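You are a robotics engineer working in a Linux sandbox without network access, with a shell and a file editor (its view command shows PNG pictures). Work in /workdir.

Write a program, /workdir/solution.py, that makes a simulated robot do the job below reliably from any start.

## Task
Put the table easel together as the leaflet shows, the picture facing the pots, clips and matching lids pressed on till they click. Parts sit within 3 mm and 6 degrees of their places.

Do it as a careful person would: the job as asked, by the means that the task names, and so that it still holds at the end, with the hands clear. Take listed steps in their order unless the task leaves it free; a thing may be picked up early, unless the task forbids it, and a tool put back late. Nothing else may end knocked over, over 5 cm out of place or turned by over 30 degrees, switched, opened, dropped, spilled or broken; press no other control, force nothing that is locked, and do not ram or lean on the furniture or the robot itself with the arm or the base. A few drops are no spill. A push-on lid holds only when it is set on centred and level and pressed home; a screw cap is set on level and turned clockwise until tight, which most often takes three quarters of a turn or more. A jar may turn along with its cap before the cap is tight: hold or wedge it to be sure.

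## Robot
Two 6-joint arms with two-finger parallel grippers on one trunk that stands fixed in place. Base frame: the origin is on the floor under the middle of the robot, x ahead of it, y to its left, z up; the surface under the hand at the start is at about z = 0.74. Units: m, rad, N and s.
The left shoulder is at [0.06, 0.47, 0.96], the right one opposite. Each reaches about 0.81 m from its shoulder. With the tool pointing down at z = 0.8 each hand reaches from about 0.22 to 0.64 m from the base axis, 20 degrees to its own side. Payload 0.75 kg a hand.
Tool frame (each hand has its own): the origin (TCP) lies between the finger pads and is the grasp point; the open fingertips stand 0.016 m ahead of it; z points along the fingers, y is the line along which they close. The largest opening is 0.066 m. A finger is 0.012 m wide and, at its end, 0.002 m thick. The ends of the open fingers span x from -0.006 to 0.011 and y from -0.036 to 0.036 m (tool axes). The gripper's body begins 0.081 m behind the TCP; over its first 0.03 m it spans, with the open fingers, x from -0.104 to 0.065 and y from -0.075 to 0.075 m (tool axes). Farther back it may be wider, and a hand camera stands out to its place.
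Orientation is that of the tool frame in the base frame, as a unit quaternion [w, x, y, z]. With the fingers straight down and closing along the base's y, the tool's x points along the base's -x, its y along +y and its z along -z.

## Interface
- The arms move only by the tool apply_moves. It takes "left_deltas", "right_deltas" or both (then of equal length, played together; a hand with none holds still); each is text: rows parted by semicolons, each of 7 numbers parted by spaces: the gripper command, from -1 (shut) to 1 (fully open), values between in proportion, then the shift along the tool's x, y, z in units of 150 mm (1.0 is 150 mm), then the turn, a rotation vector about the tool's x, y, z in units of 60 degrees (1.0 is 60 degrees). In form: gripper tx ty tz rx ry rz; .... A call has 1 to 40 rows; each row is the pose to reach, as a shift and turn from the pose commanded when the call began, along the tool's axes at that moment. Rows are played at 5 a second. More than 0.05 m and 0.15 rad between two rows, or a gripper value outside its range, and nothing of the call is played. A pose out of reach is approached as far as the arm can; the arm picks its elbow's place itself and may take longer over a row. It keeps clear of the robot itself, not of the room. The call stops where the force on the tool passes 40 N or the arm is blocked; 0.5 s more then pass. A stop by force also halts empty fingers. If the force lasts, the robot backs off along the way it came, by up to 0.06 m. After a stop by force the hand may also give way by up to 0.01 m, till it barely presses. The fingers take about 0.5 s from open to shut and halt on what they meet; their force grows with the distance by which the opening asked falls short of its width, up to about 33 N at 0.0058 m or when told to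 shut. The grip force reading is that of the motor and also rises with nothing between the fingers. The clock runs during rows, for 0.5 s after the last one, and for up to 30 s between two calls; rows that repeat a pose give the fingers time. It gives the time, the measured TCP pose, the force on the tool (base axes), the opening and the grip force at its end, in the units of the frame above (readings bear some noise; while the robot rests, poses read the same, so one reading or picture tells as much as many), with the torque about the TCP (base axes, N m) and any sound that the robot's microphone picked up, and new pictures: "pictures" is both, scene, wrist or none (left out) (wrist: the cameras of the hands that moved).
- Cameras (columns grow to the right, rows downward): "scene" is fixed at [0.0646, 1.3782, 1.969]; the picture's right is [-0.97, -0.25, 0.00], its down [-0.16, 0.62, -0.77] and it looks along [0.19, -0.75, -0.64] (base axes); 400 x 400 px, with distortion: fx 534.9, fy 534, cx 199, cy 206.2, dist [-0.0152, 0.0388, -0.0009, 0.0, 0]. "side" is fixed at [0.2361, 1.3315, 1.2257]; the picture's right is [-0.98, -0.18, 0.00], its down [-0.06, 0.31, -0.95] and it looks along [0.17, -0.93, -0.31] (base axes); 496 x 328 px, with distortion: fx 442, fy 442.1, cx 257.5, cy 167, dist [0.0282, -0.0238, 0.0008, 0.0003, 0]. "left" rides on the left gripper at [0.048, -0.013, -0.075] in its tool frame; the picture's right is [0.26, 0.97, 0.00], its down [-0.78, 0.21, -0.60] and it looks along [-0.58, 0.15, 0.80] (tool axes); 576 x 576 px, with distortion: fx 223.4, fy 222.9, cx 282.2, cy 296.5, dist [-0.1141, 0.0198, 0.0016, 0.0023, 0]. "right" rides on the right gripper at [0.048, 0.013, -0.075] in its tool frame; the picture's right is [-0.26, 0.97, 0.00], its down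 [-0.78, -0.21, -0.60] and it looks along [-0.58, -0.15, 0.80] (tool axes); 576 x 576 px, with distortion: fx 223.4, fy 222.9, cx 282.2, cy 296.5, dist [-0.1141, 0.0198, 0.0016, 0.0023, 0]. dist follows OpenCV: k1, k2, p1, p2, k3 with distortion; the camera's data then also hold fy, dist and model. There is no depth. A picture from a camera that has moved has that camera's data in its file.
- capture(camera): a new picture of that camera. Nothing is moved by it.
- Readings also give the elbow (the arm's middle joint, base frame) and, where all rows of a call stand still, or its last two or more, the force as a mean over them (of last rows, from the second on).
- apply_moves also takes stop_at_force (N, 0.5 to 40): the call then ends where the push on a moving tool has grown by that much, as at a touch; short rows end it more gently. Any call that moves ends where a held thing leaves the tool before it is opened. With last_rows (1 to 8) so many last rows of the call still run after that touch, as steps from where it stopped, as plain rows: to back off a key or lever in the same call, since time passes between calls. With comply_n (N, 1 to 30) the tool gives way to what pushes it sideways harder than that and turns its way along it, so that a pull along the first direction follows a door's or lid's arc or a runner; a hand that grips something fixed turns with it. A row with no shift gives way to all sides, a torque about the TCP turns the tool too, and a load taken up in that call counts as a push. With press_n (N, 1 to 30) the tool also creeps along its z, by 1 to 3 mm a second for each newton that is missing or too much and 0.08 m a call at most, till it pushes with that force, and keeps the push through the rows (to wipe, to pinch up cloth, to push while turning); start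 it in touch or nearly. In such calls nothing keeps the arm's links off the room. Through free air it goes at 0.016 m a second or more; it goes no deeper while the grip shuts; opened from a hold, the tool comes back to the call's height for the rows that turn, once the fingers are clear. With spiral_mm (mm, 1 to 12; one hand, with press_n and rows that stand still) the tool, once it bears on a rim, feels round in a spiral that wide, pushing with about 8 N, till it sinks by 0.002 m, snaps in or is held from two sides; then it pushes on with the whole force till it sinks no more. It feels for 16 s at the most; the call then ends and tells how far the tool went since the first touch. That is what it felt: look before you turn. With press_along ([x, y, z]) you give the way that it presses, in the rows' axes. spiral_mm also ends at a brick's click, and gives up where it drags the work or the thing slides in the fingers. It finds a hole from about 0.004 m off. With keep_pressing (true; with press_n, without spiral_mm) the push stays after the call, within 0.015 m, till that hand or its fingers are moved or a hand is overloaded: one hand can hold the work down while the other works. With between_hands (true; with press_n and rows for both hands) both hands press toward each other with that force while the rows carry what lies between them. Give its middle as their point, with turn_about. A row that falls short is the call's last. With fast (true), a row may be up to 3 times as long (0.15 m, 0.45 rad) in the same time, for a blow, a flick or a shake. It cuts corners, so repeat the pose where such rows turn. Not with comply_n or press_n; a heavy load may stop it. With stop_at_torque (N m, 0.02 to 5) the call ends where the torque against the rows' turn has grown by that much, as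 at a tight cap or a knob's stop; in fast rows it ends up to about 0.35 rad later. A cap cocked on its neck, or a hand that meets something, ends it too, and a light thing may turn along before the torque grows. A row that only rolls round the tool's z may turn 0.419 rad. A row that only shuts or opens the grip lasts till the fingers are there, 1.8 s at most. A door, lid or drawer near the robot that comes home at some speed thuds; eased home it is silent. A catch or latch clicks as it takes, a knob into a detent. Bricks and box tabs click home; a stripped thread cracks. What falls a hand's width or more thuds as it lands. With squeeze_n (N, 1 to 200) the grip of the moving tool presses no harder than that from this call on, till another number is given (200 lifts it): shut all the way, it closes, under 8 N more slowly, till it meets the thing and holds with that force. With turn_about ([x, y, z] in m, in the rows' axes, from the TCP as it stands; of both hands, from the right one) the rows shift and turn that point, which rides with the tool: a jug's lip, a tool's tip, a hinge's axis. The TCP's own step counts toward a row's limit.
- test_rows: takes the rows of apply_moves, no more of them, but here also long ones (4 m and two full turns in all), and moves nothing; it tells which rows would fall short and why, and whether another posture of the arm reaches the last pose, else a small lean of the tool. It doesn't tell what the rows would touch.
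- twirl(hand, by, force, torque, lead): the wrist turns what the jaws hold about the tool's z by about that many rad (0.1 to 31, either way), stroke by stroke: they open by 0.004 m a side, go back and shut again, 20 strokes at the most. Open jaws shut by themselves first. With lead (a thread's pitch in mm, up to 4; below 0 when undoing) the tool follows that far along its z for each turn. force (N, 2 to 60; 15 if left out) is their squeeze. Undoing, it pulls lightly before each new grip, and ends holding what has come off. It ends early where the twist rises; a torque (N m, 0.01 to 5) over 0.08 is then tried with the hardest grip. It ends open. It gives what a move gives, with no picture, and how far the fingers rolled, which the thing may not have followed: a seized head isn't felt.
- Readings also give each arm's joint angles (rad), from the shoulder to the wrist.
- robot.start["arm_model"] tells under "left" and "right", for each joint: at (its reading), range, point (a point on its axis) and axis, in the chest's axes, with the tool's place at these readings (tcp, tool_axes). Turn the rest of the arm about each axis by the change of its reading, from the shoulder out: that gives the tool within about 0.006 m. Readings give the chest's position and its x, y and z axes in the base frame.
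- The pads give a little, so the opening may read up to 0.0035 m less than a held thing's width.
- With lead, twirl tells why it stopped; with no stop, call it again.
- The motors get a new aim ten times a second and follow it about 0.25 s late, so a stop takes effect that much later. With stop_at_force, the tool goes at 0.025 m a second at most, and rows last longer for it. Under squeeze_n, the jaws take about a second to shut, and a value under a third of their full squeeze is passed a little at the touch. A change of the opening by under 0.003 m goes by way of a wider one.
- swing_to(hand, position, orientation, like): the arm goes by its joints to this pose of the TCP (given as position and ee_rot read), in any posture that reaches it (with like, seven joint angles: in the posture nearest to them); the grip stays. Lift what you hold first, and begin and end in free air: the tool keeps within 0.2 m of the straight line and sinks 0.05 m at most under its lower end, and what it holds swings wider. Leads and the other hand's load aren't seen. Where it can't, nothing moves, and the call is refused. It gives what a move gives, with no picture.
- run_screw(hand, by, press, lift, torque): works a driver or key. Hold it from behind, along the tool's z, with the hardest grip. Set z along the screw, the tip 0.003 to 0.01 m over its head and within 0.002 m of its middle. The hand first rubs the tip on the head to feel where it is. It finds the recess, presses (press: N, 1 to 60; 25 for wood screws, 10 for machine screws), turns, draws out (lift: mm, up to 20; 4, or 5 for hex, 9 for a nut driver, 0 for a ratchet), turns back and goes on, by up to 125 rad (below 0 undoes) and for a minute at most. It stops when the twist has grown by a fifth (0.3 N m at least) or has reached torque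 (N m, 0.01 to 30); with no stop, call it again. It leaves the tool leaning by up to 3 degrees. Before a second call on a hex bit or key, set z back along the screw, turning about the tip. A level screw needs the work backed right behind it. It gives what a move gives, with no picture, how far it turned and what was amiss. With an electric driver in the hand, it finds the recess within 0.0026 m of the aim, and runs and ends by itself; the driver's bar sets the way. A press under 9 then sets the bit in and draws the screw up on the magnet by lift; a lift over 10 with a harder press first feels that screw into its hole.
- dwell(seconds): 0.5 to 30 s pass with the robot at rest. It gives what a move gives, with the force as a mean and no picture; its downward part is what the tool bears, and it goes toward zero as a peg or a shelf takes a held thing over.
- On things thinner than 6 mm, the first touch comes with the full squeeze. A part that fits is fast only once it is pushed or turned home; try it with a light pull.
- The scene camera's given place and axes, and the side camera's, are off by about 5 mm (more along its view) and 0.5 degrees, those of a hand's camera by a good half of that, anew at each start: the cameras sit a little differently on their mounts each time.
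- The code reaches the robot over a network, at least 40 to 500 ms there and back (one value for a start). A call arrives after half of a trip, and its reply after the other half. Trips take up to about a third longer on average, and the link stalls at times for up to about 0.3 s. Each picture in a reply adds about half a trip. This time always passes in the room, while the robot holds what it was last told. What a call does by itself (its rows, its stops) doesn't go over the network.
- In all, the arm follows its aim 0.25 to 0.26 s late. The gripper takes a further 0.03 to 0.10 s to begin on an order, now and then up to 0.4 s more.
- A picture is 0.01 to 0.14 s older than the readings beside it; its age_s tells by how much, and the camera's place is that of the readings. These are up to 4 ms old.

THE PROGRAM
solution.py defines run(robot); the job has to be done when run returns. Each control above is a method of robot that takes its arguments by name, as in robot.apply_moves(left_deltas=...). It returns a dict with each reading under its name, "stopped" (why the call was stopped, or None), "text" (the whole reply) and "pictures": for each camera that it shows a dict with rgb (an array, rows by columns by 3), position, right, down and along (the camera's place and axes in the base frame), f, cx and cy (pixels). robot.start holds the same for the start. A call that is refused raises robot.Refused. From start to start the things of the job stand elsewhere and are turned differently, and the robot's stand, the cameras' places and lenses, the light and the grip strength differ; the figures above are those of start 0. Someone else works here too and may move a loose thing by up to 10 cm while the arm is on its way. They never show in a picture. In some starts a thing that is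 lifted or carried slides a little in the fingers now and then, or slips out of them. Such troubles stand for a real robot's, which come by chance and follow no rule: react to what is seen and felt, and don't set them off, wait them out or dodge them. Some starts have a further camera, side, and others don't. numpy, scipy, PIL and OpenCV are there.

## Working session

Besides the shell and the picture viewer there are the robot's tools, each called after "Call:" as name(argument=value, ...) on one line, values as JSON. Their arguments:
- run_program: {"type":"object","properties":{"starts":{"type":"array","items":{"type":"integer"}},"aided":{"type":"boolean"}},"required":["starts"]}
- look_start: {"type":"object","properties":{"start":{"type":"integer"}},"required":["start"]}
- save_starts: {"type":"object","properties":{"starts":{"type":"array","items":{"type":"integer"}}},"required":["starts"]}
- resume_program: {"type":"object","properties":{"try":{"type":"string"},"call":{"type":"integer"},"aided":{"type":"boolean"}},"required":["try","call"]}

Start 0 reads:
clock: 0.0
left_position: [0.4151, 0.2579, 0.9854]
left_ee_rot: [-0.005, 0.001, 1.0, 0.003]
left_ft_force: [0.1, -0.1, 1.0]
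left_ft_torque: [0.04, 0.03, -0.01]
left_width: 0.0659
left_grasp_force: 0.0
left_joint angles: [0.538, 0.213, 0.0, 1.545, 0.0, 1.398, 0.536]
left_elbow: [0.1639, 0.408, 1.2409]
right_position: [0.282, -0.0692, 1.0797]
right_ee_rot: [-0.003, -0.001, 1.0, -0.005]
right_ft_force: [0.0, -1.2, -0.5]
right_ft_torque: [0.06, -0.05, -0.02]
right_width: 0.0659
right_grasp_force: 0.0
right_joint angles: [1.065, 0.382, 0.0, 0.976, 0.0, 1.796, 1.063]
right_elbow: [0.141, -0.3239, 1.216]
chest position: [0.0002, 0.0002, 0.9601]
chest axes: [[1.0, 0.0, 0.0], [0.0, 1.0, 0.0], [0.0, 0.0, 1.0]]
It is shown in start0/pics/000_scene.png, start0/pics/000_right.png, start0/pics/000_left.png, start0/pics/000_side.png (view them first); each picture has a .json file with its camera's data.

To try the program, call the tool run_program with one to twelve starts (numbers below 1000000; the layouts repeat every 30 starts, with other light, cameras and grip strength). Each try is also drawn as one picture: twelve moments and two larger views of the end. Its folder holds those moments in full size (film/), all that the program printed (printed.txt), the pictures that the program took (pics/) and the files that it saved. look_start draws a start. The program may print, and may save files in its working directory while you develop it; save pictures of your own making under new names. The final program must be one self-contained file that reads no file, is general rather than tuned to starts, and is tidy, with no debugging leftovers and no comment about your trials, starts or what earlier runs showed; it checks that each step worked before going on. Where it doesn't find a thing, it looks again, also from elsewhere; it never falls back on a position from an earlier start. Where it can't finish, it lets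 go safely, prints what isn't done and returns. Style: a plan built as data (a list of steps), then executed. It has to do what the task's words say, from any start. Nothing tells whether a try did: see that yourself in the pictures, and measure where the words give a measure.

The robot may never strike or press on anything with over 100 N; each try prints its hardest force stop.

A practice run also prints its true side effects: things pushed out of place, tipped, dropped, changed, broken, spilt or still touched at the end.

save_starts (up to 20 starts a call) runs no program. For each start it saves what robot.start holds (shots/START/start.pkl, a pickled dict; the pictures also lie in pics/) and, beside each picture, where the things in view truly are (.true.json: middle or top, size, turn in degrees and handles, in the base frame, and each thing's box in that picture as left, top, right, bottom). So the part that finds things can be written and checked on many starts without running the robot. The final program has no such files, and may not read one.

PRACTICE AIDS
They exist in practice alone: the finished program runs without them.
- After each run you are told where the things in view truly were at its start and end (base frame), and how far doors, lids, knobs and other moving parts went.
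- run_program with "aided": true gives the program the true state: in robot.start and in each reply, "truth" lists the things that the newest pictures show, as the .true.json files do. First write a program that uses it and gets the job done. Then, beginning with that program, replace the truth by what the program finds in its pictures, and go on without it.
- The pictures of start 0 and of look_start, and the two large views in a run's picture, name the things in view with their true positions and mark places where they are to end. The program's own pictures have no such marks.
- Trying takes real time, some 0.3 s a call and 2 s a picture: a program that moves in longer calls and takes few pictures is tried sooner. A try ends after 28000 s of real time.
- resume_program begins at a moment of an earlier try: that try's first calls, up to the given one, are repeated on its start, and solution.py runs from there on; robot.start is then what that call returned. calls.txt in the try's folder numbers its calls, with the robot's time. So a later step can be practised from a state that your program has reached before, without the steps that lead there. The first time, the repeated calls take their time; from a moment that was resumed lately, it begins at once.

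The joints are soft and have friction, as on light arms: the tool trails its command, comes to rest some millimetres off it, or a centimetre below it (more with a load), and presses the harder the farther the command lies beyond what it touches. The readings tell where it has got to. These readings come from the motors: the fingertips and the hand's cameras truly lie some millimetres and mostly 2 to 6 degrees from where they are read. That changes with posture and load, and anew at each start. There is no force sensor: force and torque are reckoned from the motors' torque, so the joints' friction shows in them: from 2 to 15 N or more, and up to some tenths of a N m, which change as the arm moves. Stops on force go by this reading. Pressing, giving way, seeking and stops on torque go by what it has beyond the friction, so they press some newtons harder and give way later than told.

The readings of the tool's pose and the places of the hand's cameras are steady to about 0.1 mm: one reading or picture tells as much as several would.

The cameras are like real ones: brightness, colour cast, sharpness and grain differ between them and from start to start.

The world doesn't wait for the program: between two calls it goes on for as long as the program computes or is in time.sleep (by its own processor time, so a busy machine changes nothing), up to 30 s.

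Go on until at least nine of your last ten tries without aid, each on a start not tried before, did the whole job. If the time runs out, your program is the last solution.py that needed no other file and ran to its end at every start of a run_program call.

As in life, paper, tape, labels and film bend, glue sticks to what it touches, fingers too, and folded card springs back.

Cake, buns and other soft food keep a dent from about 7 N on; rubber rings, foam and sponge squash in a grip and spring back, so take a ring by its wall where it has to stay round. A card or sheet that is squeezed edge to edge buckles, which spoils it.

```bash
cd /workdir; ls -laR . | head -50; for f in start0/pics/*.json; do echo $f; cat $f; echo; done; nproc; free -g; python3 -c "import cv2, scipy, numpy; print(cv2.__version__, scipy.__version__, numpy.__version__)"; pip list 2>/dev/null
```

```text
.:
total 16
drwxr-xr-x  4 agent agent 4096 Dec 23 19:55 .
drwxr-xr-x 22 root  root  4096 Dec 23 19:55 ..
drwxr-xr-x  2 agent agent 4096 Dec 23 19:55 pics
drwxr-xr-x  3 agent agent 4096 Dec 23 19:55 start0

./pics:
total 8
drwxr-xr-x 2 agent agent 4096 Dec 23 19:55 .
drwxr-xr-x 4 agent agent 4096 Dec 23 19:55 ..

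./start0:
total 12
drwxr-xr-x 3 agent agent 4096 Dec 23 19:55 .
drwxr-xr-x 4 agent agent 4096 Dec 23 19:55 ..
drwxr-xr-x 2 agent agent 4096 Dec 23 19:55 pics

./start0/pics:
total 1476
drwxr-xr-x 2 agent agent   4096 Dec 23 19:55 .
drwxr-xr-x 3 agent agent   4096 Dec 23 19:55 ..
-rw-r--r-- 1 agent agent    276 Jan  1  1970 000_left.json
-rw-r--r-- 1 agent agent 404987 Jan  1  1970 000_left.png
-rw-r--r-- 1 agent agent    279 Jan  1  1970 000_right.json
-rw-r--r-- 1 agent agent 477733 Jan  1  1970 000_right.png
-rw-r--r-- 1 agent agent    271 Jan  1  1970 000_scene.json
-rw-r--r-- 1 agent agent 304410 Jan  1  1970 000_scene.png
-rw-r--r-- 1 agent agent    275 Jan  1  1970 000_side.json
-rw-r--r-- 1 agent agent 292625 Jan  1  1970 000_side.png
start0/pics/000_left.json
{"position": [0.3681, 0.2441, 1.0607], "right": [-0.2564, 0.9665, 0.0094], "down": [0.7824, 0.2019, 0.5891], "along": [0.5676, 0.1584, -0.8079], "f": 223.4, "cx": 282.2, "cy": 296.5, "fy": 222.9, "dist": [-0.1141, 0.0198, 0.0016, 0.0023, 0], "model": "radial", "age_s": 0.042}
start0/pics/000_right.json
{"position": [0.2338, -0.0553, 1.1549], "right": [0.2525, 0.9675, -0.0113], "down": [0.7803, -0.1967, 0.5936], "along": [0.5721, -0.1588, -0.8046], "f": 223.4, "cx": 282.2, "cy": 296.5, "fy": 222.9, "dist": [-0.1141, 0.0198, 0.0016, 0.0023, 0], "model": "radial", "age_s": 0.033}
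start0/pics/000_scene.json
{"position": [0.0646, 1.3782, 1.969], "right": [-0.9695, -0.2453, 0.0], "down": [-0.1569, 0.62, -0.7688], "along": [0.1886, -0.7453, -0.6395], "f": 534.9, "cx": 199.0, "cy": 206.2, "fy": 534.0, "dist": [-0.0152, 0.0388, -0.0009, 0.0, 0], "model": "radial", "age_s": 0.05}
start0/pics/000_side.json
{"position": [0.2361, 1.3315, 1.2257], "right": [-0.9844, -0.176, 0.0], "down": [-0.0551, 0.3082, -0.9497], "along": [0.1671, -0.9349, -0.3131], "f": 442.0, "cx": 257.5, "cy": 167.0, "fy": 442.1, "dist": [0.0282, -0.0238, 0.0008, 0.0003, 0], "model": "radial", "age_s": 0.03}
2
               total        used        free      shared  buff/cache   available
Mem:               3           0           3           0           0           3
Swap:              0           0           0
4.12.0 1.16.1 2.3.5
```

View /workdir/start0/pics/000_scene.png

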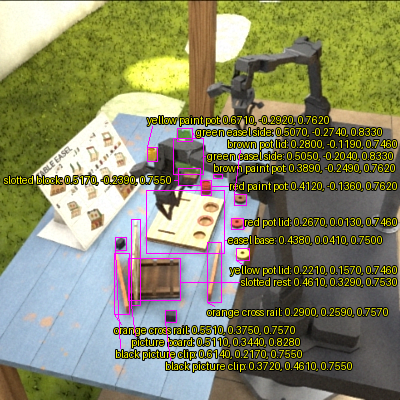

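View /workdir/start0/pics/000_right.png

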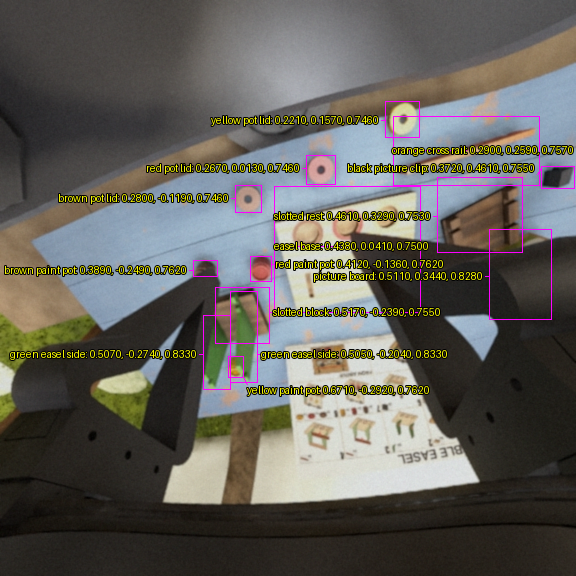

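View /workdir/start0/pics/000_left.png

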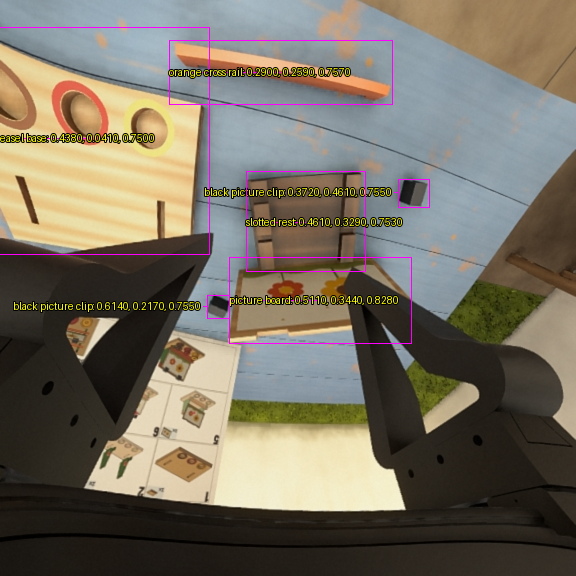

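View /workdir/start0/pics/000_side.png

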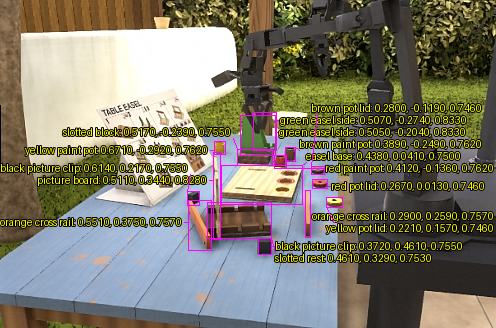

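Call:
save_starts(starts=[0,1,2,3,4,5,6,7,8,9,10,11,12,13,14,15,16,17,18,19])

```text
shots/0: start.pkl, pics/000_scene.true.json, pics/000_right.true.json, pics/000_left.true.json, pics/000_side.true.json
shots/1: start.pkl, pics/000_scene.true.json, pics/000_right.true.json, pics/000_left.true.json, pics/000_side.true.json
shots/2: start.pkl, pics/000_scene.true.json, pics/000_right.true.json, pics/000_left.true.json, pics/000_side.true.json
shots/3: start.pkl, pics/000_scene.true.json, pics/000_right.true.json, pics/000_left.true.json, pics/000_side.true.json
shots/4: start.pkl, pics/000_scene.true.json, pics/000_right.true.json, pics/000_left.true.json, pics/000_side.true.json
shots/5: start.pkl, pics/000_scene.true.json, pics/000_right.true.json, pics/000_left.true.json, pics/000_side.true.json
shots/6: start.pkl, pics/000_scene.true.json, pics/000_right.true.json, pics/000_left.true.json, pics/000_side.true.json
shots/7: start.pkl, pics/000_scene.true.json, pics/000_right.true.json, pics/000_left.true.json, pics/000_side.true.json
shots/8: start.pkl, pics/000_scene.true.json, pics/000_right.true.json, pics/000_left.true.json, pics/000_side.true.json
shots/9: start.pkl, pics/000_scene.true.json, pics/000_right.true.json, pics/000_left.true.json, pics/000_side.true.json
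shots/10: start.pkl, pics/000_scene.true.json, pics/000_right.true.json, pics/000_left.true.json, pics/000_side.true.json
shots/11: start.pkl, pics/000_scene.true.json, pics/000_right.true.json, pics/000_left.true.json, pics/000_side.true.json
shots/12: start.pkl, pics/000_scene.true.json, pics/000_right.true.json, pics/000_left.true.json, pics/000_side.true.json
shots/13: start.pkl, pics/000_scene.true.json, pics/000_right.true.json, pics/000_left.true.json, pics/000_side.true.json
shots/14: start.pkl, pics/000_scene.true.json, pics/000_right.true.json, pics/000_left.true.json, pics/000_side.true.json
shots/15: start.pkl, pics/000_scene.true.json, pics/000_right.true.json, pics/000_left.true.json, pics/000_side.true.json
shots/16: start.pkl, pics/000_scene.true.json, pics/000_right.true.json, pics/000_left.true.json, pics/000_side.true.json
shots/17: start.pkl, pics/000_scene.true.json, pics/000_right.true.json, pics/000_left.true.json, pics/000_side.true.json
shots/18: start.pkl, pics/000_scene.true.json, pics/000_right.true.json, pics/000_left.true.json, pics/000_side.true.json
shots/19: start.pkl, pics/000_scene.true.json, pics/000_right.true.json, pics/000_left.true.json, pics/000_side.true.json
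```

Call:
save_starts(starts=[20,21,22,23,24,25,26,27,28,29])

```text
shots/20: start.pkl, pics/000_scene.true.json, pics/000_right.true.json, pics/000_left.true.json, pics/000_side.true.json
shots/21: start.pkl, pics/000_scene.true.json, pics/000_right.true.json, pics/000_left.true.json, pics/000_side.true.json
shots/22: start.pkl, pics/000_scene.true.json, pics/000_right.true.json, pics/000_left.true.json, pics/000_side.true.json
shots/23: start.pkl, pics/000_scene.true.json, pics/000_right.true.json, pics/000_left.true.json, pics/000_side.true.json
shots/24: start.pkl, pics/000_scene.true.json, pics/000_right.true.json, pics/000_left.true.json, pics/000_side.true.json
shots/25: start.pkl, pics/000_scene.true.json, pics/000_right.true.json, pics/000_left.true.json, pics/000_side.true.json
shots/26: start.pkl, pics/000_scene.true.json, pics/000_right.true.json, pics/000_left.true.json, pics/000_side.true.json
shots/27: start.pkl, pics/000_scene.true.json, pics/000_right.true.json, pics/000_left.true.json, pics/000_side.true.json
shots/28: start.pkl, pics/000_scene.true.json, pics/000_right.true.json, pics/000_left.true.json, pics/000_side.true.json
shots/29: start.pkl, pics/000_scene.true.json, pics/000_right.true.json, pics/000_left.true.json, pics/000_side.true.json
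```

```bash
cd /workdir; ls shots/0 shots/0/pics; cat shots/0/pics/000_scene.true.json; python3 -c "
import pickle
s=pickle.load(open('shots/0/start.pkl','rb'))
for k,v in s.items():
    if k=='pictures':
        for c,p in v.items(): print(c,{kk:(vv if kk!='rgb' else vv.shape) for kk,vv in p.items()})
    else: print(k,repr(v))
"
```

```text
shots/0:
pics
start.pkl

shots/0/pics:
000_left.json
000_left.png
000_left.true.json
000_right.json
000_right.png
000_right.true.json
000_scene.json
000_scene.png
000_scene.true.json
000_side.json
000_side.png
000_side.true.json
{"time_s": 0.0, "things": [{"name": "easel base", "centre": [0.438, 0.041, 0.75], "size": [0.26, 0.205, 0.02], "yaw": -92.0, "tilt": 0, "foot_top_z": [0.74, 0.76], "box": [146, 190, 224, 253]}, {"name": "green easel side", "centre": [0.505, -0.204, 0.833], "size": [0.009, 0.127, 0.153], "yaw": -89.0, "tilt": 0, "foot_top_z": [0.757, 0.91], "box": [173, 138, 203, 174]}, {"name": "green easel side", "centre": [0.507, -0.274, 0.833], "size": [0.009, 0.127, 0.153], "yaw": -89.0, "tilt": 0, "foot_top_z": [0.757, 0.91], "box": [177, 128, 192, 141]}, {"name": "orange cross rail", "centre": [0.29, 0.259, 0.757], "size": [0.22, 0.009, 0.034], "yaw": -85.0, "tilt": 0, "foot_top_z": [0.74, 0.774], "box": [207, 242, 221, 302]}, {"name": "orange cross rail", "centre": [0.551, 0.375, 0.757], "size": [0.22, 0.009, 0.034], "yaw": 119.0, "tilt": 0, "foot_top_z": [0.74, 0.774], "box": [114, 253, 129, 314]}, {"name": "picture board", "centre": [0.511, 0.344, 0.828], "size": [0.21, 0.006, 0.148], "yaw": -73.0, "tilt": 0, "foot_top_z": [0.754, 0.902], "box": [131, 219, 140, 305]}, {"name": "yellow paint pot", "centre": [0.671, -0.292, 0.762], "size": [0.04, 0.04, 0.044], "yaw": 22.0, "tilt": 0, "foot_top_z": [0.74, 0.784], "box":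 [147, 147, 157, 161]}, {"name": "red paint pot", "centre": [0.412, -0.136, 0.762], "size": [0.04, 0.04, 0.044], "yaw": 108.0, "tilt": 0, "foot_top_z": [0.74, 0.784], "box": [201, 180, 211, 195]}, {"name": "brown paint pot", "centre": [0.389, -0.249, 0.762], "size": [0.04, 0.04, 0.044], "yaw": -18.0, "tilt": 0, "foot_top_z": [0.74, 0.784], "box": [213, 174, 222, 178]}, {"name": "black picture clip", "centre": [0.614, 0.217, 0.755], "size": [0.03, 0.018, 0.03], "yaw": -111.0, "tilt": 0, "foot_top_z": [0.74, 0.77], "box": [115, 237, 126, 250]}, {"name": "black picture clip", "centre": [0.372, 0.461, 0.755], "size": [0.03, 0.018, 0.03], "yaw": -168.0, "tilt": 0, "foot_top_z": [0.74, 0.77], "box": [165, 310, 176, 322]}, {"name": "yellow pot lid", "centre": [0.221, 0.157, 0.746], "size": [0.044, 0.043, 0.013], "yaw": -146.0, "tilt": 0, "foot_top_z": [0.74, 0.753], "box": [236, 248, 249, 260]}, {"name": "red pot lid", "centre": [0.267, 0.013, 0.746], "size": [0.044, 0.043, 0.013], "yaw": 0.0, "tilt": 0, "foot_top_z": [0.74, 0.753], "box": [231, 218, 243, 229]}, {"name": "brown pot lid", "centre": [0.28, -0.119, 0.746], "size": [0.044, 0.043, 0.013], "yaw": -168.0, "tilt": 0, "foot_top_z": [0.74, 0.753], "box": [234, 194, 246, 205]}, {"name": "slotted rest", "centre": [0.461, 0.329, 0.753], "size": [0.15, 0.15, 0.026], "yaw": -73.0, "tilt": 0, "foot_top_z": [0.74, 0.766], "box": [128, 258, 180, 300]}, {"name": "slotted block", "centre": [0.517, -0.239, 0.755], "size": [0.14, 0.115, 0.03], "yaw": -89.0, "tilt": 0, "foot_top_z": [0.74, 0.77], "box": [178, 168, 200, 185]}]}stopped None
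text 'clock: 0.0\nleft_position: [0.4151, 0.2579, 0.9854]\nleft_ee_rot: [-0.005, 0.001, 1.0, 0.003]\nleft_ft_force: [0.1, -0.1, 1.0]\nleft_ft_torque: [0.04, 0.03, -0.01]\nleft_width: 0.0659\nleft_grasp_force: 0.0\nleft_joint angles: [0.538, 0.213, 0.0, 1.545, 0.0, 1.398, 0.536]\nleft_elbow: [0.1639, 0.408, 1.2409]\nright_position: [0.282, -0.0692, 1.0797]\nright_ee_rot: [-0.003, -0.001, 1.0, -0.005]\nright_ft_force: [0.0, -1.2, -0.5]\nright_ft_torque: [0.06, -0.05, -0.02]\nright_width: 0.0659\nright_grasp_force: 0.0\nright_joint angles: [1.065, 0.382, 0.0, 0.976, 0.0, 1.796, 1.063]\nright_elbow: [0.141, -0.3239, 1.216]\nchest position: [0.0002, 0.0002, 0.9601]\nchest axes: [[1.0, 0.0, 0.0], [0.0, 1.0, 0.0], [0.0, 0.0, 1.0]]'
clock 0.0
left_position [0.4151, 0.2579, 0.9854]
left_ee_rot [-0.005, 0.001, 1.0, 0.003]
left_ft_force [0.1, -0.1, 1.0]
left_ft_torque [0.04, 0.03, -0.01]
left_width 0.0659
left_grasp_force 0.0
left_joint angles [0.538, 0.213, 0.0, 1.545, 0.0, 1.398, 0.536]
left_elbow [0.1639, 0.408, 1.2409]
right_position [0.282, -0.0692, 1.0797]
right_ee_rot [-0.003, -0.001, 1.0, -0.005]
right_ft_force [0.0, -1.2, -0.5]
right_ft_torque [0.06, -0.05, -0.02]
right_width 0.0659
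right_grasp_force 0.0
right_joint angles [1.065, 0.382, 0.0, 0.976, 0.0, 1.796, 1.063]
right_elbow [0.141, -0.3239, 1.216]
chest position [0.0002, 0.0002, 0.9601]
chest axes [[1.0, 0.0, 0.0], [0.0, 1.0, 0.0], [0.0, 0.0, 1.0]]
scene {'position': array([0.0646, 1.3782, 1.969 ]), 'right': array([-0.9695, -0.2453,  0.    ]), 'down': array([-0.1569,  0.62  , -0.7688]), 'along': array([ 0.1886, -0.7453, -0.6395]), 'f': 534.9, 'cx': 199.0, 'cy': 206.2, 'fy': 534.0, 'dist': array([-0.0152,  0.0388, -0.0009,  0.    ,  0.    ]), 'model': 'radial', 'age_s': 0.05, 'rgb': (400, 400, 3)}
right {'position': array([ 0.2338, -0.0553,  1.1549]), 'right': array([ 0.2525,  0.9675, -0.0113]), 'down': array([ 0.7803, -0.1967,  0.5936]), 'along': array([ 0.5721, -0.1588, -0.8046]), 'f': 223.4, 'cx': 282.2, 'cy': 296.5, 'fy': 222.9, 'dist': array([-0.1141,  0.0198,  0.0016,  0.0023,  0.    ]), 'model': 'radial', 'age_s': 0.033, 'rgb': (576, 576, 3)}
left {'position': array([0.3681, 0.2441, 1.0607]), 'right': array([-0.2564,  0.9665,  0.0094]), 'down': array([0.7824, 0.2019, 0.5891]), 'along': array([ 0.5676,  0.1584, -0.8079]), 'f': 223.4, 'cx': 282.2, 'cy': 296.5, 'fy': 222.9, 'dist': array([-0.1141,  0.0198,  0.0016,  0.0023,  0.    ]), 'model': 'radial', 'age_s': 0.042, 'rgb': (576, 576, 3)}
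side {'position': array([0.2361, 1.3315, 1.2257]), 'right': array([-0.9844, -0.176 ,  0.    ]), 'down': array([-0.0551,  0.3082, -0.9497]), 'along': array([ 0.1671, -0.9349, -0.3131]), 'f': 442.0, 'cx': 257.5, 'cy': 167.0, 'fy': 442.1, 'dist': array([ 0.0282, -0.0238,  0.0008,  0.0003,  0.    ]), 'model': 'radial', 'age_s': 0.03, 'rgb': (328, 496, 3)}
arm_model {'left': {'at': [0.53791, 0.21206, 0.0, 1.54497, 0.0, 1.39714, 0.53582], 'range': [[-3.05433, 3.05433], [-1.81514, 1.22173], [0.0, 0.0], [0.03491, 3.10669], [-3.05433, 3.05433], [-1.8326, 2.19911], [-3.05433, 3.05433]], 'point': [[0.06, 0.47, -0.048], [0.06, 0.47, 0.0], [0.06, 0.47, 0.0], [0.1642, 0.4078, 0.2807], [0.333, 0.3071, 0.2437], [0.4174, 0.2568, 0.2252], [0.4163, 0.2574, 0.1204]], 'axis': [[0.0, 0.0, -1.0], [0.5124, 0.8588, 0.0], [0.0, 0.0, 0.0], [0.5124, 0.8588, 0.0], [-0.8439, 0.5035, 0.1852], [0.5124, 0.8588, 0.0], [0.0109, -0.0065, 0.9999]], 'slides': [False, False, False, False, False, False, False], 'tcp': [0.4153, 0.258, 0.0254], 'tool_axes': [[-0.9999, 0.0014, 0.0101], [0.0014, 1.0, 0.0065], [-0.0101, 0.0065, -0.9999]]}, 'right': {'at': [1.06552, 0.38275, 0.0, 0.97494, 0.00017, 1.79612, 1.06308], 'range': [[-3.05433, 3.05433], [-1.81514, 1.22173], [0.0, 0.0], [0.03491, 3.10669], [-3.05433, 3.05433], [-1.8326, 2.19911], [-3.05433, 3.05433]], 'point': [[0.06, -0.47, -0.0481], [0.06, -0.47, 0.0], [0.06, -0.47, 0.0], [0.141, -0.3236, 0.256], [0.2356, -0.1526, 0.2983], [0.2829, -0.067, 0.3195], [0.2823, -0.0682, 0.2147]], 'axis': [[0.0, 0.0, 1.0], [-0.875, 0.4841, 0.0], [0.0, 0.0, 0.0], [-0.875, 0.4841, 0.0], [0.4732, 0.8552, 0.2115], [-0.875, 0.4841, 0.0002], [-0.0061, -0.0107, -0.9999]], 'slides': [False, False, False, False, False, False, False], 'tcp': [0.2818, -0.0692, 0.1197], 'tool_axes': [[-1.0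, -0.0017, 0.0053], [-0.0017, 0.9999, -0.0107], [-0.0053, -0.0107, -0.9999]]}}
```

```bash
cd /workdir; mkdir -p v; cat > mont.py <<'E'
import sys, cv2, numpy as np
def mont(files, out, cols, scale=1.0, crop=None):
    ims=[]
    for f in files:
        im=cv2.imread(f) if isinstance(f,str) else f
        if crop: im=im[crop[1]:crop[3],crop[0]:crop[2]]
        im=cv2.resize(im,None,fx=scale,fy=scale,interpolation=cv2.INTER_CUBIC if scale>1 else cv2.INTER_AREA)
        ims.append(im)
    h=max(i.shape[0] for i in ims); w=max(i.shape[1] for i in ims)
    rows=(len(ims)+cols-1)//cols
    M=np.zeros((rows*h,cols*w,3),np.uint8)
    for k,i in enumerate(ims):
        M[(k//cols)*h:(k//cols)*h+i.shape[0],(k%cols)*w:(k%cols)*w+i.shape[1]]=i
    cv2.imwrite(out,M)
if __name__=='__main__':
    out=sys.argv[1]; cols=int(sys.argv[2]); sc=float(sys.argv[3]); fs=sys.argv[4:]
    crop=None
    if ',' in fs[0]: crop=[int(x) for x in fs[0].split(',')]; fs=fs[1:]
    mont(fs,out,cols,sc,crop)
E
python3 mont.py v/a.png 4 1 shots/{0,1,2,3,4,5,6,7,8,9,10,11}/pics/000_scene.png
python3 mont.py v/b.png 1 3 shots/0/pics/000_side.png
python3 - <<'E'
import json,pickle
for s in range(30):
    T={}
    best=None
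    for c in ['scene','side','left','right']:
        try: t=json.load(open(f'shots/{s}/pics/000_{c}.true.json'))['things']
        except: continue
        for x in t: T[(x['name'],tuple(x['centre']))]=x
    st=pickle.load(open(f'shots/{s}/start.pkl','rb'))
    print('---',s,len(T),list(st['pictures']),st['left_position'],st['right_position'], st['pictures']['scene']['position'])
    if s<6:
      for k in sorted(T): x=T[k]; print('  ',x['name'],x['centre'],x['size'],x['yaw'],x['tilt'])
E
```

```text
--- 0 16 ['scene', 'right', 'left', 'side'] [0.4151, 0.2579, 0.9854] [0.282, -0.0692, 1.0797] [0.0646 1.3782 1.969 ]
   black picture clip [0.372, 0.461, 0.755] [0.03, 0.018, 0.03] -168.0 0
   black picture clip [0.614, 0.217, 0.755] [0.03, 0.018, 0.03] -111.0 0
   brown paint pot [0.389, -0.249, 0.762] [0.04, 0.04, 0.044] -18.0 0
   brown pot lid [0.28, -0.119, 0.746] [0.044, 0.043, 0.013] -168.0 0
   easel base [0.438, 0.041, 0.75] [0.26, 0.205, 0.02] -92.0 0
   green easel side [0.505, -0.204, 0.833] [0.009, 0.127, 0.153] -89.0 0
   green easel side [0.507, -0.274, 0.833] [0.009, 0.127, 0.153] -89.0 0
   orange cross rail [0.29, 0.259, 0.757] [0.22, 0.009, 0.034] -85.0 0
   orange cross rail [0.551, 0.375, 0.757] [0.22, 0.009, 0.034] 119.0 0
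   picture board [0.511, 0.344, 0.828] [0.21, 0.006, 0.148] -73.0 0
   red paint pot [0.412, -0.136, 0.762] [0.04, 0.04, 0.044] 108.0 0
   red pot lid [0.267, 0.013, 0.746] [0.044, 0.043, 0.013] 0.0 0
   slotted block [0.517, -0.239, 0.755] [0.14, 0.115, 0.03] -89.0 0
   slotted rest [0.461, 0.329, 0.753] [0.15, 0.15, 0.026] -73.0 0
   yellow paint pot [0.671, -0.292, 0.762] [0.04, 0.04, 0.044] 22.0 0
   yellow pot lid [0.221, 0.157, 0.746] [0.044, 0.043, 0.013] -146.0 0
--- 1 16 ['scene', 'right', 'left', 'side'] [0.405, 0.2407, 1.0047] [0.3413, -0.0927, 0.9783] [ 0.205  -0.474   1.5937]
   black picture clip [0.34, 0.345, 0.755] [0.03, 0.018, 0.03] -109.0 0
   black picture clip [0.652, 0.279, 0.755] [0.03, 0.018, 0.03] 6.0 0
   brown paint pot [0.389, -0.205, 0.762] [0.04, 0.04, 0.044] -90.0 0
   brown pot lid [0.496, -0.326, 0.746] [0.044, 0.043, 0.013] -82.0 0
   easel base [0.511, 0.129, 0.75] [0.26, 0.205, 0.02] -7.0 0
   green easel side [0.676, -0.102, 0.833] [0.009, 0.127, 0.153] -83.0 0
   green easel side [0.685, -0.172, 0.833] [0.009, 0.127, 0.153] -83.0 0
   orange cross rail [0.468, 0.433, 0.771] [0.22, 0.009, 0.034] -90.0 0
   orange cross rail [0.52, 0.433, 0.771] [0.22, 0.009, 0.034] -90.0 0
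   picture board [0.572, 0.433, 0.828] [0.21, 0.006, 0.148] -90.0 0
   red paint pot [0.538, -0.035, 0.762] [0.04, 0.04, 0.044] -142.0 0
   red pot lid [0.456, -0.211, 0.746] [0.044, 0.043, 0.013] 125.0 0
   slotted block [0.692, -0.136, 0.755] [0.14, 0.115, 0.03] -83.0 0
   slotted rest [0.52, 0.433, 0.753] [0.15, 0.15, 0.026] -90.0 0
   yellow paint pot [0.426, -0.071, 0.762] [0.04, 0.04, 0.044] 140.0 0
   yellow pot lid [0.355, -0.033, 0.746] [0.044, 0.043, 0.013] 86.0 0
--- 2 15 ['scene', 'right', 'left', 'side'] [0.2878, 0.0394, 1.0561] [0.4186, -0.3083, 1.0278] [0.0723 1.4273 1.7328]
   black picture clip [0.365, 0.154, 0.755] [0.03, 0.018, 0.03] 84.0 0
   black picture clip [0.378, 0.038, 0.755] [0.03, 0.018, 0.03] 141.0 0
   brown paint pot [0.713, -0.283, 0.762] [0.04, 0.04, 0.044] 2.0 0
   brown pot lid [0.388, -0.343, 0.746] [0.044, 0.043, 0.013] 55.0 0
   easel base [0.604, -0.042, 0.75] [0.26, 0.205, 0.02] -101.0 0
   green easel side [0.572, -0.275, 0.833] [0.009, 0.127, 0.153] -72.0 0
   green easel side [0.594, -0.341, 0.833] [0.009, 0.127, 0.153] -72.0 0
   orange cross rail [0.473, 0.341, 0.757] [0.22, 0.009, 0.034] 93.0 0
   orange cross rail [0.547, 0.151, 0.744] [0.22, 0.009, 0.034] 19.0 90
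   picture board [0.67, 0.291, 0.828] [0.21, 0.006, 0.148] -77.0 0
   red paint pot [0.455, -0.257, 0.762] [0.04, 0.04, 0.044] -170.0 0
   red pot lid [0.402, -0.451, 0.746] [0.044, 0.043, 0.013] 77.0 0
   slotted block [0.593, -0.305, 0.755] [0.14, 0.115, 0.03] -72.0 0
   yellow paint pot [0.465, -0.395, 0.762] [0.04, 0.04, 0.044] 88.0 0
   yellow pot lid [0.427, -0.096, 0.746] [0.044, 0.043, 0.013] -104.0 0
--- 3 16 ['scene', 'right', 'left', 'side'] [0.2844, 0.0604, 1.0825] [0.4314, -0.251, 1.0041] [1.1205 0.509  1.8136]
   black picture clip [0.321, 0.053, 0.755] [0.03, 0.018, 0.03] 118.0 0
   black picture clip [0.346, 0.123, 0.755] [0.03, 0.018, 0.03] 115.0 0
   brown paint pot [0.389, -0.289, 0.762] [0.04, 0.04, 0.044] -54.0 0
   brown pot lid [0.357, -0.131, 0.746] [0.044, 0.043, 0.013] 70.0 0
   easel base [0.548, -0.072, 0.75] [0.26, 0.205, 0.02] 169.0 0
   green easel side [0.443, -0.395, 0.833] [0.009, 0.127, 0.153] -80.0 0
   green easel side [0.456, -0.464, 0.833] [0.009, 0.127, 0.153] -80.0 0
   orange cross rail [0.334, 0.307, 0.757] [0.22, 0.009, 0.034] 78.0 0
   orange cross rail [0.432, 0.231, 0.771] [0.22, 0.009, 0.034] -112.0 0
   picture board [0.529, 0.193, 0.828] [0.21, 0.006, 0.148] -112.0 0
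   red paint pot [0.526, -0.268, 0.762] [0.04, 0.04, 0.044] -172.0 0
   red pot lid [0.342, -0.215, 0.746] [0.044, 0.043, 0.013] 88.0 0
   slotted block [0.46, -0.427, 0.755] [0.14, 0.115, 0.03] -80.0 0
   slotted rest [0.481, 0.212, 0.753] [0.15, 0.15, 0.026] -112.0 0
   yellow paint pot [0.308, -0.35, 0.762] [0.04, 0.04, 0.044] 30.0 0
   yellow pot lid [0.6, -0.305, 0.746] [0.044, 0.043, 0.013] 49.0 0
--- 4 16 ['scene', 'right', 'left', 'side'] [0.3237, 0.1431, 1.0336] [0.3432, -0.0858, 0.9811] [ 0.6877 -0.4096  1.6628]
   black picture clip [0.329, 0.315, 0.755] [0.03, 0.018, 0.03] 55.0 0
   black picture clip [0.577, 0.299, 0.755] [0.03, 0.018, 0.03] 179.0 0
   brown paint pot [0.613, -0.184, 0.762] [0.04, 0.04, 0.044] 69.0 0
   brown pot lid [0.271, -0.229, 0.746] [0.044, 0.043, 0.013] 66.0 0
   easel base [0.523, 0.04, 0.75] [0.26, 0.205, 0.02] 3.0 0
   green easel side [0.477, -0.32, 0.833] [0.009, 0.127, 0.153] -93.0 0
   green easel side [0.48, -0.25, 0.833] [0.009, 0.127, 0.153] -93.0 0
   orange cross rail [0.247, 0.215, 0.757] [0.22, 0.009, 0.034] -88.0 0
   orange cross rail [0.467, 0.303, 0.771] [0.22, 0.009, 0.034] -88.0 0
   picture board [0.519, 0.305, 0.828] [0.21, 0.006, 0.148] -88.0 0
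   red paint pot [0.32, -0.126, 0.762] [0.04, 0.04, 0.044] -27.0 0
   red pot lid [0.465, -0.132, 0.746] [0.044, 0.043, 0.013] -145.0 0
   slotted block [0.489, -0.285, 0.755] [0.14, 0.115, 0.03] -93.0 0
   slotted rest [0.467, 0.303, 0.753] [0.15, 0.15, 0.026] -88.0 0
   yellow paint pot [0.362, -0.306, 0.762] [0.04, 0.04, 0.044] -34.0 0
   yellow pot lid [0.634, -0.319, 0.746] [0.044, 0.043, 0.013] -61.0 0
--- 5 16 ['scene', 'right', 'left', 'side'] [0.361, 0.2114, 1.0318] [0.3352, -0.1157, 1.0466] [-0.5401  1.6422  2.112 ]
   black picture clip [0.259, 0.409, 0.755] [0.03, 0.018, 0.03] 54.0 0
   black picture clip [0.294, 0.276, 0.755] [0.03, 0.018, 0.03] -42.0 0
   brown paint pot [0.244, -0.147, 0.762] [0.04, 0.04, 0.044] -77.0 0
   brown pot lid [0.275, -0.23, 0.746] [0.044, 0.043, 0.013] -124.0 0
   easel base [0.37, 0.073, 0.75] [0.26, 0.205, 0.02] -102.0 0
   green easel side [0.442, -0.203, 0.833] [0.009, 0.127, 0.153] -89.0 0
   green easel side [0.444, -0.273, 0.833] [0.009, 0.127, 0.153] -89.0 0
   orange cross rail [0.354, 0.383, 0.757] [0.22, 0.009, 0.034] 97.0 0
   orange cross rail [0.613, 0.156, 0.757] [0.22, 0.009, 0.034] 88.0 0
   picture board [0.511, 0.368, 0.828] [0.21, 0.006, 0.148] -75.0 0
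   red paint pot [0.31, -0.13, 0.762] [0.04, 0.04, 0.044] -25.0 0
   red pot lid [0.394, -0.471, 0.746] [0.044, 0.043, 0.013] -138.0 0
   slotted block [0.454, -0.237, 0.755] [0.14, 0.115, 0.03] -89.0 0
   slotted rest [0.461, 0.354, 0.753] [0.15, 0.15, 0.026] -75.0 0
   yellow paint pot [0.552, 0.057, 0.762] [0.04, 0.04, 0.044] -102.0 0
   yellow pot lid [0.363, -0.358, 0.746] [0.044, 0.043, 0.013] 120.0 0
--- 6 16 ['scene', 'right', 'left', 'side'] [0.3479, 0.0657, 0.9978] [0.283, -0.7568, 1.0349] [0.0529 0.3379 1.7701]
--- 7 16 ['scene', 'right', 'left', 'side'] [0.3366, 0.1102, 1.003] [0.4024, -0.2429, 1.0216] [ 0.8717 -0.4719  1.7752]
--- 8 16 ['scene', 'right', 'left', 'side'] [0.3937, 0.1405, 0.9782] [0.3873, -0.1571, 0.9782] [ 0.939  -0.3647  1.5606]
--- 9 16 ['scene', 'right', 'left', 'side'] [0.3603, 0.2129, 1.0351] [0.2821, -0.0664, 1.057] [-0.5455  0.7114  2.1271]
--- 10 15 ['scene', 'right', 'left', 'side'] [0.3598, 0.2121, 0.9962] [0.277, -0.0865, 1.0668] [ 0.4403 -0.0587  2.1778]
--- 11 16 ['scene', 'right', 'left', 'side'] [0.357, 0.2185, 1.0611] [0.3419, -0.0923, 1.0367] [ 1.0826 -0.2523  1.5961]
--- 12 16 ['scene', 'right', 'left', 'side'] [0.3738, 0.187, 1.0094] [0.2827, -0.0648, 1.068] [ 0.1884 -0.7492  1.455 ]
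--- 13 16 ['scene', 'right', 'left', 'side'] [0.2833, 0.063, 1.0771] [0.3631, -0.2073, 0.986] [-0.2272  1.0177  2.1069]
--- 14 15 ['scene', 'right', 'left', 'side'] [0.3817, 0.1706, 0.9878] [0.316, -0.1601, 1.0677] [ 0.1023 -0.767   1.4278]
--- 15 16 ['scene', 'right', 'left', 'side'] [0.3521, 0.0397, 0.9963] [0.4563, -0.3724, 1.0038] [ 1.0667 -0.4271  1.4413]
--- 16 16 ['scene', 'right', 'left', 'side'] [0.3491, 0.0609, 1.0034] [0.4206, -0.277, 1.0375] [ 1.0413 -0.2162  1.6749]
--- 17 16 ['scene', 'right', 'left', 'side'] [0.3945, 0.1378, 0.9539] [0.2686, -0.1094, 1.0652] [ 1.0458 -0.5275  1.9059]
--- 18 16 ['scene', 'right', 'left', 'side'] [0.3368, 0.1099, 1.0008] [0.3586, -0.215, 1.0314] [0.3492 0.502  1.7176]
--- 19 15 ['scene', 'right', 'left', 'side'] [0.2812, 0.0714, 1.0843] [0.3796, -0.2666, 1.02] [ 0.0721 -1.0669  1.6176]
--- 20 15 ['scene', 'right', 'left', 'side'] [0.369, 0.2497, 1.021] [0.2887, -0.0259, 1.0415] [0.0214 1.5081 1.8692]
--- 21 15 ['scene', 'right', 'left', 'side'] [0.3508, 0.2286, 0.9992] [0.2777, -0.0835, 1.0597] [ 0.3522 -0.4855  1.656 ]
--- 22 16 ['scene', 'right', 'left', 'side'] [0.3147, 0.1632, 1.0357] [0.2793, -0.0771, 1.0709] [0.1136 0.793  1.5065]
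--- 23 16 ['scene', 'right', 'left', 'side'] [0.3519, 0.2713, 0.9807] [0.2836, -0.0621, 1.0531] [ 1.2902 -0.5013  1.7217]
--- 24 16 ['scene', 'right', 'left', 'side'] [0.3314, 0.1263, 1.039] [0.4022, -0.2026, 1.0055] [ 0.9574 -0.4767  1.4494]
--- 25 16 ['scene', 'right', 'left', 'side'] [0.3803, 0.1742, 0.9903] [0.3219, -0.1482, 1.0662] [0.6838 0.7591 1.464 ]
--- 26 16 ['scene', 'right', 'left', 'side'] [0.342, 0.094, 1.047] [0.3535, -0.2232, 1.0261] [ 0.8632 -0.4914  1.6592]
--- 27 16 ['scene', 'right', 'left', 'side'] [0.368, 0.1987, 0.992] [0.276, -0.089, 1.071] [ 0.0722 -0.755   1.3723]
--- 28 16 ['scene', 'right', 'left', 'side'] [0.3324, 0.1224, 1.0495] [0.4151, -0.2692, 0.9962] [0.1452 1.1891 1.561 ]
--- 29 16 ['scene', 'right', 'left', 'side'] [0.2832, 0.0637, 1.0677] [0.351, -0.2792, 1.0851] [0.9323 0.3151 1.6395]
```

View /workdir/v/a.png

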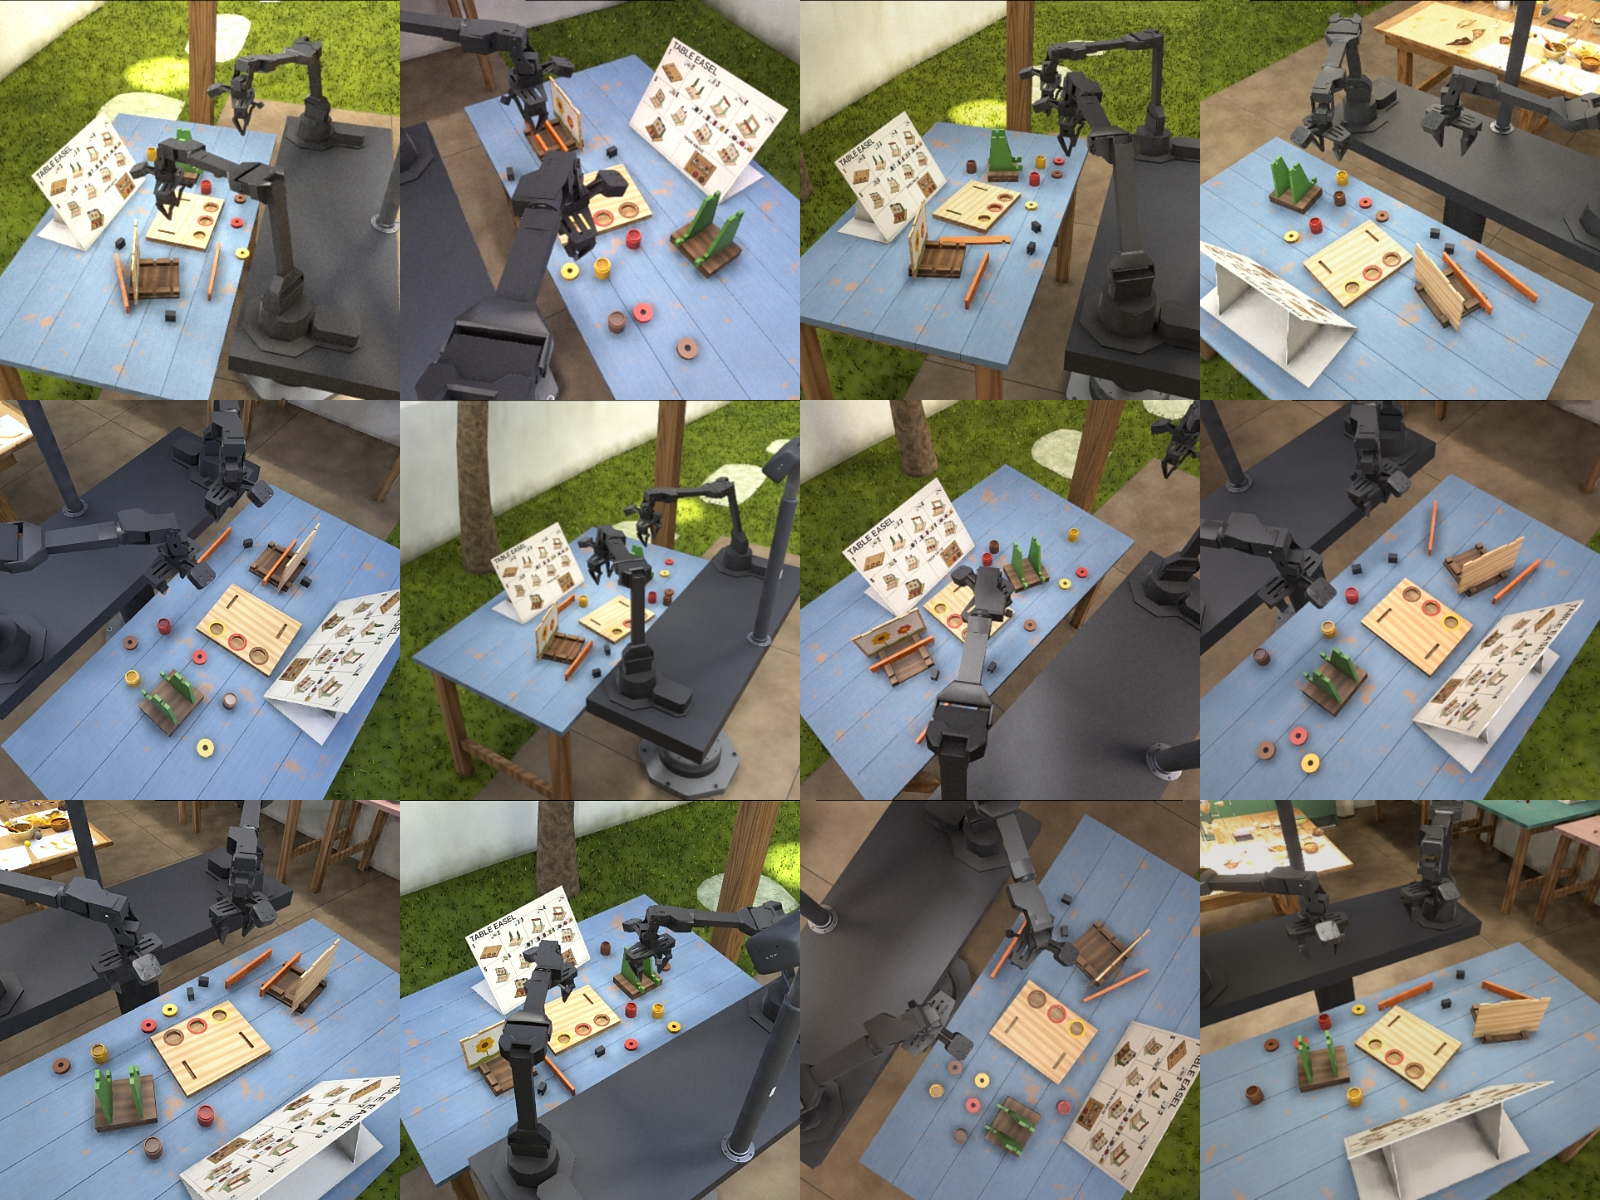

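View /workdir/v/b.png

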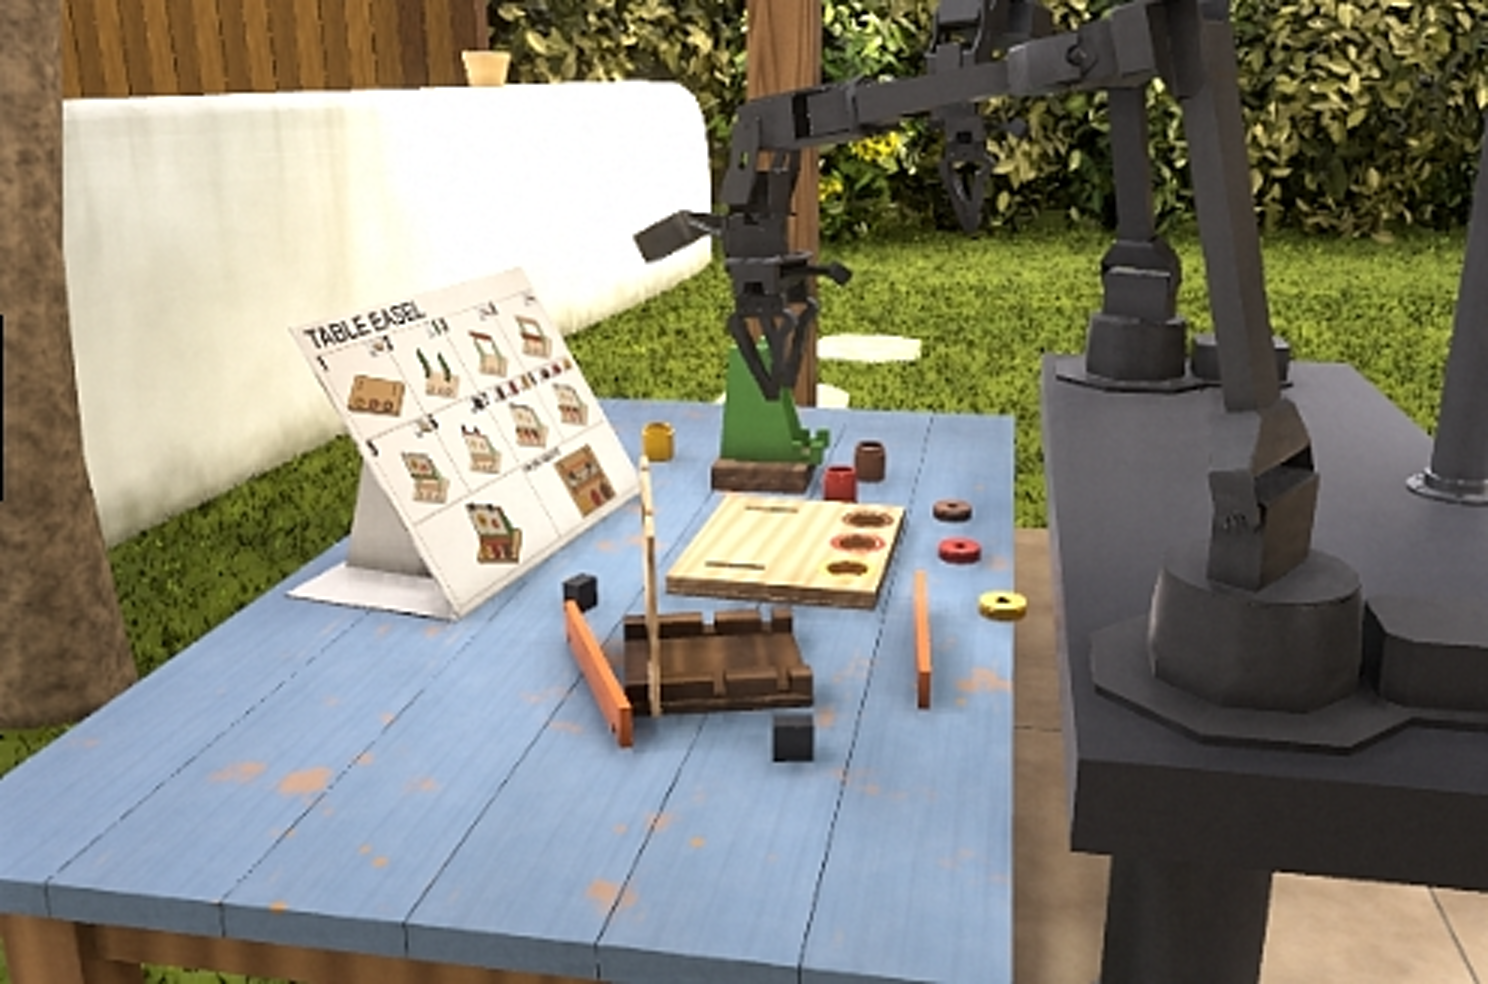

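```bash
cd /workdir; cat > layouts.py <<'E'
import json,pickle,numpy as np,cv2
def truth(s):
    T={}
    for c in ['scene','side','left','right']:
        try: t=json.load(open(f'shots/{s}/pics/000_{c}.true.json'))['things']
        except: continue
        for x in t: T[(x['name'],tuple(x['centre']))]=x
    return [T[k] for k in sorted(T)]
if __name__=='__main__':
  ims=[]
  col={'easel base':(150,220,240),'green easel side':(0,160,0),'orange cross rail':(0,120,255),'picture board':(255,0,255),'slotted rest':(40,60,90),'slotted block':(40,60,90),'black picture clip':(0,0,0)}
  for s in range(30):
    im=np.full((260,320,3),255,np.uint8)
    P=lambda x,y:(int(160-y*260),int(240-x*260))
    for x in sorted(truth(s),key=lambda x:-x['size'][0]*x['size'][1]):
        c=x['centre'];a=np.radians(x['yaw']);sx,sy=x['size'][:2]
        if x['tilt']==90 and 'rail' in x['name']: sy=x['size'][2]
        n=x['name']
        cc=col.get(n) or {'yellow':(0,200,220),'red':(0,0,255),'brown':(40,70,120)}[n.split()[0]]
        if 'pot' in n:
            cv2.circle(im,P(*c[:2]),5,cc,-1 if 'lid' not in n else 1); 
            if x['tilt']: print(s,x)
            continue
        pts=[P(c[0]+u*sx/2*np.cos(a)-v*sy/2*np.sin(a),c[1]+u*sx/2*np.sin(a)+v*sy/2*np.cos(a)) for u,v in[(1,1),(1,-1),(-1,-1),(-1,1)]]
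        cv2.fillPoly(im,[np.array(pts)],cc)
        if x['tilt']: print(s,x['name'],x['centre'],x['yaw'],x['tilt'])
        if n=='easel base':
            for k in(-1,0,1): cv2.circle(im,P(c[0]+0.07*np.sin(a)+k*.075*np.cos(a),c[1]-0.07*np.cos(a)+k*.075*np.sin(a)),5,(0,0,200),1)
    cv2.circle(im,P(.06,.47),5,(0,0,0));cv2.circle(im,P(.06,-.47),5,(0,0,0))
    cv2.putText(im,str(s),(150,250),0,.6,(0,0,0),2); cv2.rectangle(im,(0,0),(319,259),(0,0,0))
    ims.append(im)
  from mont import mont
  mont(ims,'v/lay.png',5)
E
python3 layouts.py
```

```text
2 orange cross rail [0.547, 0.151, 0.744] 19.0 90Traceback (most recent call last):
  File "/workdir/layouts.py", line 19, in <module>
    cc=col.get(n) or {'yellow':(0,200,220),'red':(0,0,255),'brown':(40,70,120)}[n.split()[0]]
                     ~~~~~~~~~~~~~~~~~~~~~~~~~~~~~~~~~~~~~~~~~~~~~~~~~~~~~~~~~~^^^^^^^^^^^^^^
KeyError: 'easel'
```

View /workdir/v/lay.png

```text
The path /workdir/v/lay.png does not exist. Please provide a valid path.
```

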